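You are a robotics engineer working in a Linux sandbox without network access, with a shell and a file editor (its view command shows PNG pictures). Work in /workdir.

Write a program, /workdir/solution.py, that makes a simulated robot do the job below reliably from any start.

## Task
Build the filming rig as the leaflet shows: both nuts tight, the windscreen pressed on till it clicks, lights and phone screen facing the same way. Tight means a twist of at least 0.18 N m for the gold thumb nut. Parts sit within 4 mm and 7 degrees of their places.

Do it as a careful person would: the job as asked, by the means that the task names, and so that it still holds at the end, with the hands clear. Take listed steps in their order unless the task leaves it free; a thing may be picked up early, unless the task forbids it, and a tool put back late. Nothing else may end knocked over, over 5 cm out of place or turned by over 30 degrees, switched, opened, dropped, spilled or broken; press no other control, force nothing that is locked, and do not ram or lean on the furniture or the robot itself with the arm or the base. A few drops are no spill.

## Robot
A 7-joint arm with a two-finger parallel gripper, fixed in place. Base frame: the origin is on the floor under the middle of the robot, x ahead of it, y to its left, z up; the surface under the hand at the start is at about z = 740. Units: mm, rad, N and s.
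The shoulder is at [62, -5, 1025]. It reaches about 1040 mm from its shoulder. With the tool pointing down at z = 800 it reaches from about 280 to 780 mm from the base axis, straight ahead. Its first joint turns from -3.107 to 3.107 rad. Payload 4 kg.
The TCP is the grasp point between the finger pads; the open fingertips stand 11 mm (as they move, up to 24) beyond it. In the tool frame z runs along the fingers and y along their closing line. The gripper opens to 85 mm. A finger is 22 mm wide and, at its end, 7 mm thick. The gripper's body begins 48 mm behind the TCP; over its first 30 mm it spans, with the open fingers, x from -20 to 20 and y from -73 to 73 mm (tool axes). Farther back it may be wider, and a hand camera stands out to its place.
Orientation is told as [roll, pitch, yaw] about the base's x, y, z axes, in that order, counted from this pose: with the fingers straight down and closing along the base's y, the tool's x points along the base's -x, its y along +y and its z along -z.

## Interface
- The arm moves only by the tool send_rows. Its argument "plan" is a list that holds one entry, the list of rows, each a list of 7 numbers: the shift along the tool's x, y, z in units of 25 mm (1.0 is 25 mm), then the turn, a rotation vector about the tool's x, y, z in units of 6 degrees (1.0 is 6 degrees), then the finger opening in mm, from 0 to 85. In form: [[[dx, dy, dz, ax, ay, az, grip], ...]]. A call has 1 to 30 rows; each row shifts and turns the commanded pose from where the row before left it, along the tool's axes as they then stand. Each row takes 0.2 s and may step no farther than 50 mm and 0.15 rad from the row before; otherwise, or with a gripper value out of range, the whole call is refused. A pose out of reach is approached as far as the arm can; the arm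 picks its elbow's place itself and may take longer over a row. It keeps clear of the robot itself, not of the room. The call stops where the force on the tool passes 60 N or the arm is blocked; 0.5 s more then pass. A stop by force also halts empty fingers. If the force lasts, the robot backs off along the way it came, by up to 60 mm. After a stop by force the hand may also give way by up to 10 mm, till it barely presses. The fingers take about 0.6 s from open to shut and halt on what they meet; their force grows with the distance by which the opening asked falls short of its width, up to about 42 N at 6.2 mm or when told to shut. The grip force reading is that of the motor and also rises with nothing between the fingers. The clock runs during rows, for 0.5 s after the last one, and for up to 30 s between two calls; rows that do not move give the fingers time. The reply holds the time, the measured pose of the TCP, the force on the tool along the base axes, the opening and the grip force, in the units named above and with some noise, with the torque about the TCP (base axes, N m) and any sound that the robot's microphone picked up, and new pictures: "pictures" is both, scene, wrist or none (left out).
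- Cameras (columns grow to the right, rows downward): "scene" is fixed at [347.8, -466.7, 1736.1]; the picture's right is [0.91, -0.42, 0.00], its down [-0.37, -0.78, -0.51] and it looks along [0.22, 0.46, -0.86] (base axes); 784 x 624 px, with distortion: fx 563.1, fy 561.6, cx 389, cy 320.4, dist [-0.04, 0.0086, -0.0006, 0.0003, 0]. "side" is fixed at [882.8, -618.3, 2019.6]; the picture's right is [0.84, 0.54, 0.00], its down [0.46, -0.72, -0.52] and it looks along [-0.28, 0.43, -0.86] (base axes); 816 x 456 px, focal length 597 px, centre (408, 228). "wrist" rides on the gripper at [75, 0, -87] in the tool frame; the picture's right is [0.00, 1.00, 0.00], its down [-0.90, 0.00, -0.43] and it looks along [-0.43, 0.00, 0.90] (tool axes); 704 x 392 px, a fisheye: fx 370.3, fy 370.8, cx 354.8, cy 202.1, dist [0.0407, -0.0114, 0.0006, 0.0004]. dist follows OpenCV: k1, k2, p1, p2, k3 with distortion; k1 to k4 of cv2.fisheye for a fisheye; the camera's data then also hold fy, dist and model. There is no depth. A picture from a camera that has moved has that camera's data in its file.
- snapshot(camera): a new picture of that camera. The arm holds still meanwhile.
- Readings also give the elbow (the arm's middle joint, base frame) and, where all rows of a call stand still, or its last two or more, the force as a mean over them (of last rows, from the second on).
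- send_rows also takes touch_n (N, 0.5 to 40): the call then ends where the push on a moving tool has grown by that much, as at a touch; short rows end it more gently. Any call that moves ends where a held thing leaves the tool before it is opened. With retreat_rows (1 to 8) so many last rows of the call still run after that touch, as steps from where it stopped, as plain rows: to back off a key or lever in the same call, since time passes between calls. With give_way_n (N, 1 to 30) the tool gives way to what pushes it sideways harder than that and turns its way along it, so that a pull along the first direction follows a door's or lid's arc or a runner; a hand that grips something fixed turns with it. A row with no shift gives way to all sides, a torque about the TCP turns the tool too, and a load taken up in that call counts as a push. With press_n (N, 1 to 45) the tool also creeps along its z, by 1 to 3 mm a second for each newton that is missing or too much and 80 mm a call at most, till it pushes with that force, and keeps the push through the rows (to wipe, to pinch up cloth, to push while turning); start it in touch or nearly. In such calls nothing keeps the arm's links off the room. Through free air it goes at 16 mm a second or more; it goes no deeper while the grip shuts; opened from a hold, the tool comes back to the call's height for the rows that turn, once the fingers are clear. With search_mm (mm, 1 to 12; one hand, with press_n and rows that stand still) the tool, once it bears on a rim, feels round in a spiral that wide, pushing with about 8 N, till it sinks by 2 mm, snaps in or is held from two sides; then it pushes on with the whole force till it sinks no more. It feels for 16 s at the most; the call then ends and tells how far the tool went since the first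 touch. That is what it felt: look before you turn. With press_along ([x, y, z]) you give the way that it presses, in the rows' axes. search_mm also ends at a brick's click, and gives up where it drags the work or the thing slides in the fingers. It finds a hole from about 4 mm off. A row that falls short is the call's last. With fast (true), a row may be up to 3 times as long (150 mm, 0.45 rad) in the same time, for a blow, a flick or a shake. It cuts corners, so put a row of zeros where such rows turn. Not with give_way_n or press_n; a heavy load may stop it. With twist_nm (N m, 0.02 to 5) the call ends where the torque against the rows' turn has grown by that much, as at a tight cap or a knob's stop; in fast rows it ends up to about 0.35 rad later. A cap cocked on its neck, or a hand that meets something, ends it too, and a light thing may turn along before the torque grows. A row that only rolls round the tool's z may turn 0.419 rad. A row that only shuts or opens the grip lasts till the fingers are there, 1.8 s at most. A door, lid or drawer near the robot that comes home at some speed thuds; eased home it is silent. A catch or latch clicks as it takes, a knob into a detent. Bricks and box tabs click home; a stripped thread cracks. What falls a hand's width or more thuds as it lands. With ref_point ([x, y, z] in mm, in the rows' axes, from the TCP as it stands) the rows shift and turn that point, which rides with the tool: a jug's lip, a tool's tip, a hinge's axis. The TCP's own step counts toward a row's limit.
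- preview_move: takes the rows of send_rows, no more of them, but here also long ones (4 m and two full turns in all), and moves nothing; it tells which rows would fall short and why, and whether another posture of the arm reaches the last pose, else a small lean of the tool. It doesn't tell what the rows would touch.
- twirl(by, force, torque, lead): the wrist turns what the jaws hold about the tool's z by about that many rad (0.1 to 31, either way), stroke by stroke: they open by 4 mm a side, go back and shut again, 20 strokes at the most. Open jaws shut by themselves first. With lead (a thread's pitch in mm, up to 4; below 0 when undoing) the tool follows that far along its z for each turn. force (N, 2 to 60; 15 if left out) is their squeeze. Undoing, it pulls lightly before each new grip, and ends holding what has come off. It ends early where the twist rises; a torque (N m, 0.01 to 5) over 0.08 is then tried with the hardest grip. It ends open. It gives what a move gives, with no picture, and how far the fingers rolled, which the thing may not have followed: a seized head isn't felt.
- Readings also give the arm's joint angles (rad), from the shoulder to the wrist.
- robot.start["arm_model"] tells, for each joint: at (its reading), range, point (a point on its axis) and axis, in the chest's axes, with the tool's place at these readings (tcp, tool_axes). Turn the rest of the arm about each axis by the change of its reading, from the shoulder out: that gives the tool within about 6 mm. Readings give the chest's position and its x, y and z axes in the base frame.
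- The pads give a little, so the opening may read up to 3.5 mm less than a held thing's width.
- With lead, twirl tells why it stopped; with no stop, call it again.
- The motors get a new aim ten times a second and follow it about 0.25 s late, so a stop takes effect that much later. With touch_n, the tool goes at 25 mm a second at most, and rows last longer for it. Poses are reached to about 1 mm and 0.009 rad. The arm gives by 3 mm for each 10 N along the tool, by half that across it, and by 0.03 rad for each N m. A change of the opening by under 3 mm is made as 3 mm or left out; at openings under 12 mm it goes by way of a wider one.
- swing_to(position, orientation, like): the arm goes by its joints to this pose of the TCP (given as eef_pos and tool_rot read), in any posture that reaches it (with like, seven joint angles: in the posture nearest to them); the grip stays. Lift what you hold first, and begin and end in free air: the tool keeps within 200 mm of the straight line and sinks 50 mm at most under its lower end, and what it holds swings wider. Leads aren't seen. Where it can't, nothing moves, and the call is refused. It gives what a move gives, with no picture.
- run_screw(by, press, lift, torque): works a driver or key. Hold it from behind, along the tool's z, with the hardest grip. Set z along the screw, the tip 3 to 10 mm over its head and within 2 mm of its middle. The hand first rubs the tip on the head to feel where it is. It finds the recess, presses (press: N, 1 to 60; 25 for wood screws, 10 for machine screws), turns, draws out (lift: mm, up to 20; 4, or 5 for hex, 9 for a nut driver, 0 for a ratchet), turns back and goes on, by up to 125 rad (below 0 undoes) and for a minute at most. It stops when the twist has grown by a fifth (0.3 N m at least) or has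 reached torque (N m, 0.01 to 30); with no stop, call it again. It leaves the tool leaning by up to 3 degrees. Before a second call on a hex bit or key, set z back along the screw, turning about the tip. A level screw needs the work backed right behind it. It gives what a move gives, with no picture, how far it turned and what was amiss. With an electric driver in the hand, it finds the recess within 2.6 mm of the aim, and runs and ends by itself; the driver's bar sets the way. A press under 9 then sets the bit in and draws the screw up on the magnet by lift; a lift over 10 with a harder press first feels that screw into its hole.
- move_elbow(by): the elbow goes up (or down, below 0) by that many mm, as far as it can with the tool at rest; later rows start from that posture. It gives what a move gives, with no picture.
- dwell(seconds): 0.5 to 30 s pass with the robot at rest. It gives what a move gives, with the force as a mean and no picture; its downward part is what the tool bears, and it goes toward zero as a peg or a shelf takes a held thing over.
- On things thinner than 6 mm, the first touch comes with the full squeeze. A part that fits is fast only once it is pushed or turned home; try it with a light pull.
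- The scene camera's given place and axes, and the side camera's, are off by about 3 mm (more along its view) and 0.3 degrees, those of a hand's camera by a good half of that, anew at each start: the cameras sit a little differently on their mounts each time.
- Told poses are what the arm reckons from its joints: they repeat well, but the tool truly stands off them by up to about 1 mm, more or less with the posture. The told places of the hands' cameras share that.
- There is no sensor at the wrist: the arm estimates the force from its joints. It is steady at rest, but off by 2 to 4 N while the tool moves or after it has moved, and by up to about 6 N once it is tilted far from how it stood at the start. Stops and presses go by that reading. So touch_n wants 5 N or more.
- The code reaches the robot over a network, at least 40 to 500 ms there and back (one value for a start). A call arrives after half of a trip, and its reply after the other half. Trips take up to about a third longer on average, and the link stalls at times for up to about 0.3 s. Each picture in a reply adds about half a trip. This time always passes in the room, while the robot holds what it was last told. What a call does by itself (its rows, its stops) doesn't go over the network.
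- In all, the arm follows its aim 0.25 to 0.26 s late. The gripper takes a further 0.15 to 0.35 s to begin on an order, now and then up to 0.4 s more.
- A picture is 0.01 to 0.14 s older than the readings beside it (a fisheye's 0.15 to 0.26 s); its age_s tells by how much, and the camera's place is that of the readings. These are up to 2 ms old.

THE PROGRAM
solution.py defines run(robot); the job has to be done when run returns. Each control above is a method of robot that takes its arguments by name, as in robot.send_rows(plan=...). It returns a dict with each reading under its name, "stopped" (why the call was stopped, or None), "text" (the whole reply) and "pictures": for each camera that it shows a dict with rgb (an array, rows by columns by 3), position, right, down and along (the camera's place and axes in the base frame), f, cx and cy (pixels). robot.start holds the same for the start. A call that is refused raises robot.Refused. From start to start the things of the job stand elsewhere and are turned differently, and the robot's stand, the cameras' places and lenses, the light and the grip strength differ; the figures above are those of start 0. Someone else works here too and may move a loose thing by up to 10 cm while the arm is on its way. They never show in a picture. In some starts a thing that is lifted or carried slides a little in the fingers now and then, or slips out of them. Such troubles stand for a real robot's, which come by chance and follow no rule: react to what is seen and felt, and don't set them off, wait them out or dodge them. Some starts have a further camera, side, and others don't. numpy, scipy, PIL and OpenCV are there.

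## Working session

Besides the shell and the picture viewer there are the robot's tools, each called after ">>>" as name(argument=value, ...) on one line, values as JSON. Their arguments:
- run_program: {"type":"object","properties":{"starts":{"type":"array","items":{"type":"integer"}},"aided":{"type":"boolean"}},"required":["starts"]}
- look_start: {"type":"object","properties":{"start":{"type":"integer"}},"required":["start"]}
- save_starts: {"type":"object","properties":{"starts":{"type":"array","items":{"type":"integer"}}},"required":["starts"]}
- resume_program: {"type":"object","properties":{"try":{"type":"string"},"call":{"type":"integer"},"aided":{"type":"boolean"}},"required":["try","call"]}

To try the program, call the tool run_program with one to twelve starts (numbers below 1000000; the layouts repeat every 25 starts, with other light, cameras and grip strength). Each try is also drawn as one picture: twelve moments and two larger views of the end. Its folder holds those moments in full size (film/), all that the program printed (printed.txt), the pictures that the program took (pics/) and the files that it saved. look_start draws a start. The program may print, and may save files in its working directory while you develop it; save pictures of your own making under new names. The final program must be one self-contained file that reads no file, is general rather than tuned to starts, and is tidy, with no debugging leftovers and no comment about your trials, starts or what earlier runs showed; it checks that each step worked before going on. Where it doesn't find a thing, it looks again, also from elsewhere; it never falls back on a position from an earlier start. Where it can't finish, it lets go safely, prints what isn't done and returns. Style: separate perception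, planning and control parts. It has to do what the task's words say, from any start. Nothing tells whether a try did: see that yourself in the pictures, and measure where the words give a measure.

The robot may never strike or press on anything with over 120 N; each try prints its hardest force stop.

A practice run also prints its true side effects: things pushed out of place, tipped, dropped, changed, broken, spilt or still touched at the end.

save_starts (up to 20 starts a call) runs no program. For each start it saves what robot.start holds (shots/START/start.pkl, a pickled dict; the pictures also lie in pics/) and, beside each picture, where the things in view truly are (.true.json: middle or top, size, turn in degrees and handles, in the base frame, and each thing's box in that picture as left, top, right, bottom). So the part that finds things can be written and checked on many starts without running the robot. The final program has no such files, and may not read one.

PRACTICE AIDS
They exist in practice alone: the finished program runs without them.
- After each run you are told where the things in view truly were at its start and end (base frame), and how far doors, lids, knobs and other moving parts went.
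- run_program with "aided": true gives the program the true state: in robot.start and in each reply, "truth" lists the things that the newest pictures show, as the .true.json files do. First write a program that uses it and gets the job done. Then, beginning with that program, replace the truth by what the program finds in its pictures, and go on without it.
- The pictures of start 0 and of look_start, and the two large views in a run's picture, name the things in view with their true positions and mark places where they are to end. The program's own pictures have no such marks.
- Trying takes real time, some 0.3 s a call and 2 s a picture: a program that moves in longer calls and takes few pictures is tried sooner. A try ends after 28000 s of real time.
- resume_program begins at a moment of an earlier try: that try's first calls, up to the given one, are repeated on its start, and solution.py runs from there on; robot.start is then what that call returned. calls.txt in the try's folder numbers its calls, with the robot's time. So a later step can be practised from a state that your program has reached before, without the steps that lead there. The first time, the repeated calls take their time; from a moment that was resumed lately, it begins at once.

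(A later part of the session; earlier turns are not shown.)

```bash
cd /workdir; cat src/00_head.py src/10_geometry.py src/20_parts.py
```

```text
"""Builds the filming rig of the leaflet."""
import contextlib
import copy
import functools
import itertools
import math
from dataclasses import dataclass, field, replace

import cv2
import numpy as np
from scipy.linalg import block_diag
from scipy.spatial.transform import Rotation

# =====================================================================================
# Geometry: poses (4 x 4 matrices, mm) and solid shapes
# =====================================================================================

X, Y, Z = np.eye(3)
DEG = math.pi / 180


def norm(v):
    return np.sqrt((np.asarray(v, float) ** 2).sum(-1))


def unit(v):
    v = np.asarray(v, float)
    return v / np.maximum(norm(v), 1e-12)[..., None]


def turn(rotvec):
    return cv2.Rodrigues(np.asarray(rotvec, float))[0]


def rotvec_of(rot):
    return Rotation.from_matrix(rot).as_rotvec()


def pose(pos=(0, 0, 0), rot=None):
    out = np.eye(4)
    out[:3, 3] = pos
    if rot is not None:
        out[:3, :3] = rot
    return out


def inv(frame):
    return pose(-frame[:3, :3].T @ frame[:3, 3], frame[:3, :3].T)


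def apply(frame, points):
    return np.asarray(points, float) @ frame[:3, :3].T + frame[:3, 3]


def shifted(frame, by):
    return pose(frame[:3, 3] + by, frame[:3, :3])


def turned_about(frame, rotvec, pivot):
    rot = turn(rotvec)
    return pose(pivot - rot @ pivot, rot) @ frame


def swing_between(a, b):
    """The shortest rotation vector that takes direction a to direction b."""
    axis = np.cross(a, b)
    if norm(axis) < 1e-9:
        axis = 1e-12 * np.cross(a, X if abs(a[0]) < 0.9 else Y)
    return axis / norm(axis) * math.atan2(norm(axis), np.dot(a, b))


def angle_between(a, b):
    return math.acos(np.clip((np.trace(a[:3, :3].T @ b[:3, :3]) - 1) / 2, -1, 1))


def tilt_of(frame, axis=Z):
    return math.acos(np.clip(frame[:3, 2] @ axis, -1, 1))


def heading(angle):
    return np.array([math.cos(angle), math.sin(angle), 0.0])


def bearing_of(direction):
    return math.atan2(direction[1], direction[0])


def spread(lo, hi, step):
    """The middles of equal cells, about `step` long, that fill lo..hi."""
    count = max(1, int((hi - lo) / step + 0.687))
    return lo + (np.arange(count) + 0.5) * (hi - lo) / count


def outline(half_x, half_y, corner, step):
    """Points on a rounded rectangle in the xy plane, with their outward normals."""
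    points, normals = [], []
    for quarter in range(4):
        out, along = heading(quarter * math.pi / 2), heading((quarter + 1) * math.pi / 2)
        far, wide = (half_x, half_y) if quarter % 2 == 0 else (half_y, half_x)
        if wide - corner > 0.4:
            for s in spread(corner - wide, wide - corner, step):
                points.append(out * far + along * s)
                normals.append(out)
        if corner > 0.9:
            hub = out * (far - corner) + along * (wide - corner)
            for a in spread(0, math.pi / 2, min(step / corner, 0.6)):
                normals.append(out * math.cos(a) + along * math.sin(a))
                points.append(hub + corner * normals[-1])
    return np.array(points), np.array(normals)


HALF_TURN = np.diag([-1.0, -1.0, 1.0, 1.0])
AXIS_FRAMES = {'z': np.eye(3), 'y': np.array([X, -Z, Y]).T, 'x': np.array([Y, Z, X]).T}
SLABS = np.array([X, Y, Z, unit(X + Y), unit(X - Y)])


class Solids:
    """A set of prisms with rounded rectangular sections."""

    def __init__(self, centre=(), rot=(), half=(), corner=()):
        self.centre = np.asarray(centre, float).reshape(-1, 3)
        self.rot = np.asarray(rot, float).reshape(-1, 3, 3)
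        self.half = np.asarray(half, float).reshape(-1, 3)
        self.corner = np.asarray(corner, float).reshape(-1)

    def __len__(self):
        return len(self.corner)

    def __getitem__(self, which):
        return Solids(self.centre[which], self.rot[which], self.half[which], self.corner[which])

    @staticmethod
    def union(sets):
        sets = [Solids(), *sets]
        return Solids(*(np.concatenate([getattr(s, k) for s in sets]) for k in ('centre', 'rot', 'half', 'corner')))

    def moved(self, frame):
        return Solids(apply(frame, self.centre), frame[:3, :3] @ self.rot, self.half, self.corner)

    def local(self, points):
        flat = points @ self.rot.transpose(1, 0, 2).reshape(3, -1)
        return flat.reshape(len(points), len(self), 3) - np.einsum('mi,mij->mj', self.centre, self.rot)

    def distances(self, points):
        """Signed distance of each point (rows) from each prism (columns)."""
        q = np.abs(self.local(points)) - self.half
        a, b = q[..., 0] + self.corner, q[..., 1] + self.corner
        flat = np.hypot(np.maximum(a, 0), np.maximum(b, 0)) + np.minimum(np.maximum(a, b), 0) - self.corner
        return np.hypot(np.maximum(flat, 0), np.maximum(q[..., 2], 0)) + np.minimum(np.maximum(flat, q[..., 2]), 0)

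    def near(self, point, radius):
        return self[self.distances(np.asarray(point, float)[None])[0] < radius]

    def crossed(self, eye, points):
        """Whether the line from the eye to each point (rows) passes through each prism (columns)."""
        diagonal = (self.half[:, 0] + self.half[:, 1] - 2 * self.corner) / math.sqrt(2) + self.corner
        limit = np.column_stack([self.half, diagonal, diagonal]).astype(np.float32)
        start = (self.local(eye[None]) @ SLABS.T).astype(np.float32)
        way = (self.local(points) @ SLABS.T).astype(np.float32) - start
        way[np.abs(way) < 1e-6] = 1e-6
        middle, reach = -start / way, limit / np.abs(way)
        return np.maximum((middle - reach).max(2), 0) < np.minimum((middle + reach).min(2), 1)


class Shape:
    """A rigid thing: prisms for collisions and shadowing, and the lines that a camera sees on it."""

    def __init__(self, step, colour='any'):
        self.step, self.colour = step, colour
        self.solids = Solids()
        self.colours = []
        self.lines = np.zeros((0, 12))     # point, two face normals, bevel, weight, prism
        self.barrels = np.zeros((0, 9))    # point on the axis, axis, radius, weight, prism

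    def prism(self, centre, size, axis='z', corner=0.0, bevel=0.0, colour=None, weight=1.0, rot=None):
        """Adds a prism; `size` is along the shape's axes, or those of `rot`; `bevel` may differ for its two ends."""
        half = np.abs(AXIS_FRAMES[axis].T @ np.asarray(size, float)) / 2
        frame = pose(centre, AXIS_FRAMES[axis] if rot is None else rot @ AXIS_FRAMES[axis])
        index = len(self.solids)
        self.solids = Solids.union([self.solids, Solids(centre, frame[:3, :3], half, corner)])
        self.colours.append(colour or self.colour)
        if not weight:
            return self
        points, normals = outline(half[0], half[1], corner, self.step)
        bevels = np.broadcast_to(bevel, 2)
        for side, end_bevel in zip((-1, 1), bevels):
            self._lines(frame, points + side * half[2] * Z, normals, side * Z, end_bevel, weight, index)
        along = spread(bevels[0] - half[2], half[2] - bevels[1], self.step)[:, None] * Z
        if corner >= half[:2].max() - 1e-6:
            self._barrels(frame, along, corner, weight, index)
        else:
            for sx, sy in itertools.product((1, -1), repeat=2):
                self._lines(frame, along + half * (sx, sy, 0), sx * X, sy * Y, max(corner, *bevels), weight, index)
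        return self

    def box(self, xs, ys, zs, **style):
        """A prism between the given limits; a single number stands for a width about zero."""
        spans = np.array([(-s / 2, s / 2) if np.isscalar(s) else s for s in (xs, ys, zs)], float)
        return self.prism(spans.mean(1), np.abs(spans[:, 1] - spans[:, 0]), **style)

    def rod(self, diameter, zs, x=0.0, y=0.0, **style):
        size = (diameter, diameter, zs[1] - zs[0])
        return self.prism((x, y, (zs[0] + zs[1]) / 2), size, corner=diameter / 2, **style)

    def mouth(self, centre, width, corner=0.0, facing=Z, depth=None, bevel=0.0, weight=1.0):
        """The rim of a hole in a face."""
        points, normals = outline(width / 2, (depth or width) / 2, corner, min(self.step, width / 4))
        self._lines(pose(centre, turn(swing_between(Z, facing))), points, -normals, Z, bevel, weight, -1)
        return self

    def hoop(self, centre, outer, inner, thickness, bevel, colour):
        """A ring about the y axis."""
        frame, middle = pose(centre, AXIS_FRAMES['y']), (outer + inner) / 4
        for a in spread(0, 2 * math.pi, math.pi / 8):
            rot = turn(a * Y)
            size = ((outer - inner) / 2 - 3, thickness - 1, 0.42 * middle)
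            self.prism(centre + rot @ X * (middle - 0.3), size, corner=2, colour=colour, weight=0, rot=rot)
        for (radius, out), side in itertools.product(((outer / 2, 1), (inner / 2, -1)), (1, -1)):
            points, normals = outline(radius, radius, radius, self.step)
            self._lines(frame, points + side * thickness / 2 * Z, out * normals, side * Z, bevel, 1, -1)
        self._barrels(frame, spread(bevel - thickness / 2, thickness / 2 - bevel, self.step)[:, None] * Z, outer / 2, 1, -1)
        return self

    def join(self, other, frame):
        """Adds another shape, standing at this frame."""
        def renumbered(prisms):
            return np.where(prisms < 0, -1, prisms + len(self.solids))

        lines, barrels, rot = other.lines, other.barrels, frame[:3, :3].T
        lines = [apply(frame, lines[:, :3]), lines[:, 3:6] @ rot, lines[:, 6:9] @ rot, lines[:, 9:11], renumbered(lines[:, 11:])]
        barrels = [apply(frame, barrels[:, :3]), barrels[:, 3:6] @ rot, barrels[:, 6:8], renumbered(barrels[:, 8:])]
        self.lines, self.barrels = np.vstack([self.lines, np.hstack(lines)]), np.vstack([self.barrels, np.hstack(barrels)])
        self.solids = Solids.union([self.solids, other.solids.moved(frame)])
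        self.colours += other.colours

    def _lines(self, frame, points, first, second, bevel, weight, index):
        normals = [np.broadcast_to(n @ frame[:3, :3].T, points.shape) for n in (first, second)]
        rest = np.tile((bevel, weight, index), (len(points), 1))
        self.lines = np.vstack([self.lines, np.hstack([apply(frame, points), *normals, rest])])

    def _barrels(self, frame, points, radius, weight, index):
        rest = np.tile((*frame[:3, 2], radius, weight, index), (len(points), 1))
        self.barrels = np.vstack([self.barrels, np.hstack([apply(frame, points), rest])])

    def all_contours(self, eye):
        """Each line sample as seen from the eye: point, direction, outward normal, weight (0: averted), prism."""
        point, first, second = self.lines[:, 0:3], self.lines[:, 3:6], self.lines[:, 6:9]
        bevel, weight, prism = self.lines[:, 9:].T
        hub = point - bevel[:, None] * (first + second)
        sight = unit(eye - point)
        a, b = (sight * first).sum(1), (sight * second).sum(1)
        crease = (a > 0) & (b > 0)
        out = unit(np.where(crease[:, None], first + second, first * np.abs(b)[:, None] + second * np.abs(a)[:, None]))
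        weight = weight * ((a > 0) | (b > 0)) * np.where(crease, np.clip(1 - bevel / 2.5, 0, 1), 1)
        axis, radius = self.barrels[:, 3:6], self.barrels[:, 6:7]
        sight = eye - self.barrels[:, :3]
        sight = sight - (sight * axis).sum(1)[:, None] * axis
        lean = np.minimum(radius / np.maximum(norm(sight), 1e-6)[:, None], 1)
        across = np.cross(axis, unit(sight)) * np.sqrt(1 - lean ** 2)
        flanks = [unit(sight) * lean + side * across for side in (1, -1)]
        flank_weight = self.barrels[:, 7] * (lean[:, 0] < 0.6)
        return (np.vstack([hub + bevel[:, None] * out] + [self.barrels[:, :3] + radius * f for f in flanks]),
                np.vstack([np.cross(first, second), axis, axis]), np.vstack([out] + flanks),
                np.concatenate([weight, flank_weight, flank_weight]),
                np.concatenate([prism, self.barrels[:, 8], self.barrels[:, 8]]).astype(int))

    def contours(self, eye):
        """The line samples that the eye sees: points, directions, outward normals, weights and their numbers."""
        point, along, out, weight, prism = self.all_contours(eye)
        keep = np.flatnonzero(weight > 0)
        hit = self.solids.crossed(eye, point[keep] + 0.35 * out[keep])
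        keep = keep[~(hit & (np.arange(len(self.solids)) != prism[keep, None])).any(1)]
        return point[keep], along[keep], out[keep], weight[keep], keep

    def skin(self, step):
        """Points all over the outer surface, with normals and the prism that each lies on."""
        found = []
        for i, (centre, rot, half, corner) in enumerate(
                zip(self.solids.centre, self.solids.rot, self.solids.half, self.solids.corner)):
            rim, normals = outline(half[0], half[1], corner, step)
            levels = np.linspace(-half[2], half[2], 2 + int(2 * half[2] / step))
            lid = np.array([(x, y, 0) for x in spread(-half[0], half[0], step) for y in spread(-half[1], half[1], step)])
            lid = lid[norm(np.maximum(np.abs(lid[:, :2]) - half[:2] + corner, 0)) <= corner]
            patches = [(rim + z * Z, normals) for z in levels]
            patches += [(lid + s * half[2] * Z, np.tile(s * Z, (len(lid), 1))) for s in (1, -1)]
            found += [np.column_stack([p @ rot.T + centre, n @ rot.T, np.full(len(p), i)]) for p, n in patches]
        found = np.vstack(found)
        found = found[self.solids.distances(found[:, :3] + 0.3 * found[:, 3:6]).min(1) > 0]
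        return found[:, :3], found[:, 3:6], found[:, 6].astype(int)


# =====================================================================================
# What is known beforehand: the hand, the parts and the leaflet's plan
# =====================================================================================

TABLE_Z = 740.0
SHOULDER = np.array([60.0, 0.0, 1025.0])
CAMERA_MOUNT = pose((75, 0, -87), turn(-0.4446 * Y) @ turn(math.pi / 2 * Z))
WIDEST = 85.0
PIXEL_MIDDLE = 0.5


def tip_reach(opening):
    """How far the fingertips stand beyond the TCP."""
    return math.sqrt(54.02 ** 2 - (opening / 2 - 6.82) ** 2) - 29.46


def finger_shape(opening):
    shape, tip, inner = Shape(3), tip_reach(opening), opening / 2
    for side in (1, -1):
        shape.box(22, (side * inner, side * (inner + 1.4)), (tip - 37.3, tip), weight=0.3)
        shape.box(22, (side * (inner + 1.4), side * (inner + 7)), (tip - 37.3, tip))
        shape.box(16, (side * (inner + 7.1), side * (inner + 14)), (tip - 45, tip - 7), weight=0)
        shape.box(40, (side * (inner + 2), side * (inner + 19)), (tip - 58, tip - 38), weight=0)
        shape.box(28, (side * (inner + 17), side * (inner + 33)), (tip - 58, tip - 41), axis='x', corner=6, weight=0)
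        for width, near, far in ((28, (inner + 25.5, tip - 50), (59, -65 - 0.26 * opening)),
                                 (40, (inner + 8, tip - 45), (13, -75))):
            near, far = (np.array([0, side * y, z]) for y, z in (near, far))
            shape.prism((near + far) / 2, (width, 15, norm(far - near) + 8), weight=0,
                        rot=turn(swing_between(Z, unit(near - far))))
    return shape.box(40, 136, (-95, -58), weight=0)


def finger_back_shape(opening, side):
    """A finger as it looks from outside, along the closing line: a grey pad screwed to a dark bracket."""
    shape, tip, back = Shape(2, 'dark'), tip_reach(opening), opening / 2 + 7
    shape.box(22, (side * (back - 2), side * back), (tip - 37.3, tip), axis='y', corner=4, colour='grey')
    shape.box(14, (side * back, side * (back + 3)), (tip - 45, tip - 5.7))
    shape.box(25, (side * back, side * (back + 15)), (tip - 50, tip - 38), weight=0.4)
    for screw in (14, 30):
        shape.mouth((0, side * (back + 5), tip - screw), 6, 3, side * Y)
    return shape


def wrist_shape():
    """The hand behind the fingers, with its camera."""
    shape = Shape(20).box(42, 88, (-95, -48), weight=0).rod(80, (-170, -95), weight=0).rod(100, (-350, -170), weight=0)
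    shape.box((66, 100), 34, (-116, -81), weight=0).box((30, 70), 34, (-122, -92), weight=0)
    return shape.box((30, 82), 92, (-162, -132), weight=0).box((-58, -30), 36, (-122, -78), weight=0)


@dataclass
class Hold:
    """A way to take a part: the fingers close along `axis` (None: any way across z) on the spot."""
    axis: np.ndarray
    width: float
    spot: tuple
    depths: tuple          # how far the fingertips may go beyond the spot, best first
    cost: float = 0.0
    cornered: bool = False  # for a thin part that lies flat: slanting fingers pinch the spot with their lower corners


@dataclass(eq=False)
class Kind:
    """A sort of thing. Its frame has z up and the front toward -y when it sits in the rig."""
    name: str
    shape: Shape
    turns: int = 1                                   # it looks the same so many times in a turn about z; 0: round
    downs: tuple = (-Z,)                             # its directions that may point down when it lies on the table
    holds: tuple = ()
    faces: dict = field(default_factory=dict)        # colours of the front (-1) and back (1), if they differ

    def __post_init__(self):
        corners = self.shape.skin(25)[0]
        self.middle, self.size = (corners.max(0) + corners.min(0)) / 2, np.ptp(corners, axis=0)
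        self.radius = norm(corners - self.middle).max()
        self.skin, self.normals, prisms = self.shape.skin(max(4.0, self.radius / 14))
        self.paint = np.array([self.shape.colours[i] for i in prisms], dtype='U12')
        for side, colour in self.faces.items():
            self.paint[self.normals[:, 1] * side > 0.95] = colour

    @property
    def stands(self):
        """Whether the first of its ways to rest on the table is about upright."""
        return bool(unit(self.downs[0])[2] < -0.8)

    @property
    def large(self):
        return bool(self.size[0] > 150)

    def alike(self, frame):
        """All poses that cannot be told from this one."""
        count = self.turns or 12
        return [frame @ pose(rot=turn(2 * math.pi * i / count * Z)) for i in range(count)]

    def nearest_alike(self, frame, other):
        return min(self.alike(frame), key=lambda alike: angle_between(alike, other))

    def resting(self, down, place=(0, 0), yaw=0.0):
        """Its pose when it lies on the table with its middle over the place."""
        rot = turn(yaw * Z) @ turn(swing_between(unit(down), -Z))
        x, y, _ = rot @ self.middle
        return pose((place[0] - x, place[1] - y, TABLE_Z - (self.skin @ rot[2]).min()), rot)


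@dataclass(eq=False)
class Thing:
    kind: Kind
    frame: np.ndarray
    seat: object = None    # set once it is part of the rig
    failed: tuple = ()     # tool poses, in its frame, of grasps that did not work
    checked: bool = False  # whether its fit in the rig has been tried

    @property
    def middle(self):
        return apply(self.frame, self.kind.middle)

    @property
    def solids(self):
        return self.kind.shape.solids.moved(self.frame)


def pegged(colour, neck_top):
    shape = Shape(3, colour).box(12, 12, (-15, 1), bevel=1).box(20, 20, (0, 3.7), bevel=0.5)
    return shape.rod(12, (3.7, neck_top))


def base_shape():
    shape = Shape(5, 'grey').box(200, 110, (2, PLATE_TOP), corner=20, bevel=1).box(160, 70, (0, 2), weight=0)
    for side in (1, -1):
        shape.rod(20, (PLATE_TOP, POST_TOP), x=side * POST_X, bevel=0.5, colour='copper', weight=2)
        shape.rod(8, (POST_TOP, STUD_TOP - 3), x=side * POST_X).rod(6, (STUD_TOP - 3, STUD_TOP), x=side * POST_X)
        shape.box((side * 45.6, side * 48.6), 53.4, (PLATE_TOP, BAY_TOP))
        for flank in (1, -1):
            shape.box((side * 16, side * 48.6), (flank * 23.7, flank * 26.7), (PLATE_TOP, BAY_TOP))
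    return shape


def bar_shape():
    shape = Shape(6, 'pink').box(390, 30, (0, BAR_TOP), corner=8.4, bevel=0.5)
    for x in (0, 118, -118, 178, -178):
        shape.mouth((x, 0, BAR_TOP), 12.1)
    for x in (POST_X, -POST_X):
        shape.mouth((x, 0, BAR_TOP), 8.4, 4.2)
    return shape


def cradle_shape():
    shape = pegged('blue', 18).box(77, 18, (18, 22), bevel=0.3)
    for side in (1, -1):
        shape.box((side * 34.5, side * 38.5), 18, (18, 52), bevel=0.3)
        for flank in (1, -1):
            shape.box((side * 22.5, side * 38.5), (flank * 4.9, flank * 9), (18, 48), weight=0.5)
            shape.box((side * 22.5, side * 38.5), (flank * 7.4, flank * 9), (48, 52), weight=0.7)
    return shape


def fill_light_shape():
    shape = pegged('grey', 16).box(62, (-4.3, 8.8), (16, 66), bevel=1).box(62, (-11.6, -4.3), (16, 20), bevel=0.3)
    for side in (1, -1):
        shape.box((side * 22.5, side * 31), (-11.6, -8.8), (16, 60))
        shape.box((side * 27.5, side * 31), (-11.6, -4.3), (16, 60), weight=0.5)
    return shape.mouth((0, -4.4, 42), 51, 0, -Y, depth=39)


def mount_shape():
    shape = pegged('red', 11.6).rod(32, (11.6, 46), bevel=0.3).mouth((0, 0, 46), 26.5, 13.25)
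    shape.box(10, (-32.5, -14), (12, 19.5), bevel=0.3).box(15, (-47.5, -32.5), (12, 27.7), bevel=0.3)
    return shape.mouth((0, -40, 27.7), 6.4)


def pop_shield_shape():
    shape = Shape(3, 'dark').box(6, 6, (-14, 1), bevel=0.5).box(12, 12, (0, 2.5), bevel=0.3).rod(5.3, (2.5, 50))
    shape.prism((0, 0, 76), (54, 6, 54), 'y', 27, 1)
    for side in (1, -1):
        shape.mouth((0, 3 * side, 76), 45.8, 22.9, side * Y, weight=0.4)
    return shape


def peg_block_shape():
    shape = Shape(6, 'wood').box(310, 60, (0, 22), corner=5, bevel=0.5)
    for x in (-50, 8, 70):
        shape.mouth((x, 0, 22), 12.4)
    return shape


def leaflet_shape():
    lean = turn(-35 * DEG * X)
    shape = Shape(12).box(420, (-96, -95), (0, 1)).box(416, (-90, 96), (0, 1), weight=0)
    for side in (1, -1):
        shape.prism((side * 209.5, -37.5, 82), (1, 1, 200), rot=lean)
    shape.prism((0, 0, 133.5), (416, 1, 320), rot=lean, weight=0)
    shape.prism((0, 12, 125), (416, 30, 280), rot=lean, weight=0)
    return shape.prism((0, -75.5, 27.6), (414, 3, 58), rot=lean, colour='paper', weight=0)


PLATE_TOP, BAY_TOP, POST_X, POST_TOP, STUD_TOP, BAR_TOP = 14.0, 22.0, 70.0, 66.0, 91.0, 16.0

TABLE = Kind('table', Shape(25, 'grey').box(1200, 800, (0, 0.2)), 2)
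LEAFLET = Kind('leaflet', leaflet_shape())
PEG_BLOCK = Kind('peg block', peg_block_shape())
SLOTTED_BLOCK = Kind('slotted block', Shape(5, 'wood').box(162, 52, (0, 24), bevel=0.5), 2)
BASE = Kind('base', base_shape(), 2)
BATTERY = Kind('battery', Shape(4, 'white').box(90, 46, (0, 24), corner=4.5, bevel=4), 2, (-Z, Y),
               (Hold(Y, 46, (0, 0, 13), (7, 3, 0)), Hold(Z, 24, (0, 0, 12), (10, 4), 3)))
BAR = Kind('bar', bar_shape(), 2, (-Z,), (Hold(Y, 30, (0, 0, 8), (6, 4, 2, 0)),))
NUT = Kind('thumb nut', Shape(2.5, 'gold').rod(28, (0, 15), bevel=1.5), 0, (-Z, Z, X),
           (Hold(None, 28, (0, 0, 8), (5.5, 3.5)), Hold(None, 28, (0, 0, 12), (3.5,), 2), Hold(None, 28, (0, 0, 3), (3.5,), 2)))
NUT_BORE = Shape(1.5).rod(1, (0, 1), weight=0).mouth((0, 0, 0), 9, 4.5, -Z)
RING_LIGHT = Kind('ring light', pegged('dark', 17).hoop(81 * Z, 130, 86, 18.4, 4.3, 'grey'), 1,
                  (Y, -Y, (0.78, 0, -0.63), (-0.78, 0, -0.63)),
                  (Hold(Y, 18.4, (0, 0, 135), (14,)), Hold(X, 22, (54, 0, 81), (8, 3, -1), 3),
                   Hold(X, 22, (-54, 0, 81), (8, 3, -1), 3)), {-1: 'white', 1: 'dark'})
CRADLE = Kind('phone cradle', cradle_shape(), 2, (-Z, Y + 0.02 * Z, Z, X, X - Z),
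              (Hold(X, 77, (0, 0, 37), (12, 6, 2, -1)), Hold(Y, 18, (30, 0, 38), (10, 4), 2),
               Hold(Y, 18, (-30, 0, 38), (10, 4), 2)))
FILL_LIGHT = Kind('fill light', fill_light_shape(), 1, (-Z, -Y, Y + 0.02 * Z, X, -X, Z),
                  (Hold(X, 62, (0, 0, 54), (5, 2, -1)), Hold(X, 62, (0, 0, 42), (8, 2, -1)),
                   Hold(Y, 13.1, (0, 2.25, 50), (10, 4), 1), Hold(Y, 20.4, (26, -1.4, 48), (12,), 1.5),
                   Hold(Y, 20.4, (-26, -1.4, 48), (12,), 1.5)), {-1: 'any'})
MOUNT = Kind('microphone mount', mount_shape(), 1, ((0, -0.53, -0.85), (1, -0.2, 0), (-1, -0.2, 0), Z, -Z),
             (Hold(X, 32, (0, 0, 32), (12, 7, 2)), Hold(Y, 32, (0, 0, 38), (8, 4, 0), 2)))
FILTER = Kind('light filter', Shape(3, 'yellow').box(54, 3, (0, 45), axis='y', corner=1)
              .box(23.5, 3, (38, 68), axis='y', corner=5), 2, (Y,),
              (Hold(Y, 3, (0, 0, 59), (8, 5, 2)), Hold(X, 23.5, (0, 0, 58), (6, 0, -4), 4),
               Hold(X, 23.5, (0, 0, 58), (0,), 4.5, cornered=True)))
MICROPHONE = Kind('microphone', Shape(3, 'any').rod(21.6, (0, 72)).rod(21.6, (72, 102), bevel=3.5, colour='dusk')
                  .rod(21, (101, 102.4), weight=0, colour='grey'), 0, (-Z, X),
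                  (Hold(None, 21.6, (0, 0, 85), (12, 6, 1)),))
PHONE = Kind('phone', Shape(4, 'purple').box(68, 9, (0, 136), axis='y', corner=9, bevel=2)
             .mouth((0, -4.5, 68), 62.4, 6, -Y, depth=127), 1, (Y, -Y),
             (Hold(X, 68, (0, 0, 116), (14,)), Hold(Y, 9, (0, 0, 118), (14,), 0.5),
              Hold(X, 68, (0, 0, 80), (2, -1), 3), Hold(X, 68, (0, 0, 72), (2, 0), 3.5, cornered=True)),
             {-1: 'not purple'})
POP_SHIELD = Kind('pop shield', pop_shield_shape(), 2, (Y + 0.03 * Z,),
                  (Hold(Y, 6, (0, 0, 88), (12, 6)), Hold(X, 54, (0, 0, 76), (8, 1, -2), 3),
                   Hold(X, 54, (0, 0, 76), (2, 0), 3.5, cornered=True)))
WINDSCREEN = Kind('windscreen', Shape(3, 'orange').rod(40, (0, 40), bevel=(0.5, 9.5)).mouth((0, 0, 0), 22, 11, -Z),
                  0, (-Z, Z, X), (Hold(None, 40, (0, 0, 24), (12, 8, 3)),))

# Where the blocks keep parts: the part, the block, and the place in the block's frame.
STORES = [(kind, PEG_BLOCK, (x, 0, 22)) for kind in (RING_LIGHT, POP_SHIELD) for x in (135, -135)]
STORES += [(kind, SLOTTED_BLOCK, (side * x, 0, 6))
           for kind, x in ((PHONE, 61), (FILTER, -9), (MICROPHONE, -55)) for side in (1, -1)]


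@dataclass(eq=False)
class Seat:
    """Where the leaflet puts a part, in its host's frame. Within one panel of the leaflet the order is free."""
    panel: int      # 0 for a berth, in which a part only waits to be taken anew
    kind: Kind
    host: Kind
    place: tuple
    entry: float    # how deep the part enters
    inside: float   # it is surely in its seat once it stands less than this above its place
    push: float     # N that it may be pushed home with, without tipping the rig


MIC_FOOT, WINDSCREEN_FOOT = 16.0, 78.0
SEATS = [
    Seat(2, BATTERY, BASE, (0, 0, PLATE_TOP), 8, 6.2, 35),
    Seat(3, BAR, BASE, (0, 0, POST_TOP), 25, 15, 20),
    Seat(4, NUT, BAR, (POST_X, 0, BAR_TOP), 9, 10, 0),
    Seat(4, NUT, BAR, (-POST_X, 0, BAR_TOP), 9, 10, 0),
    Seat(5, MOUNT, BAR, (118, 0, BAR_TOP), 15, 9, 13),
    Seat(5, FILL_LIGHT, BAR, (178, 0, BAR_TOP), 15, 9, 20),
    Seat(5, CRADLE, BAR, (0, 0, BAR_TOP), 15, 9, 30),
    Seat(5, RING_LIGHT, BAR, (-178, 0, BAR_TOP), 15, 6, 20),
    Seat(6, MICROPHONE, MOUNT, (0, 0, MIC_FOOT), 30, 18, 30),
    Seat(6, PHONE, CRADLE, (0, 0, 22), 30, 18, 25),
    Seat(6, FILTER, FILL_LIGHT, (0, -6.4, 20), 46, 36.5, 22),
    Seat(7, POP_SHIELD, MOUNT, (0, -40, 27.7), 14, 4.5, 20),
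    Seat(7, WINDSCREEN, MICROPHONE, (0, 0, WINDSCREEN_FOOT), 24, 14, 42),
]
```

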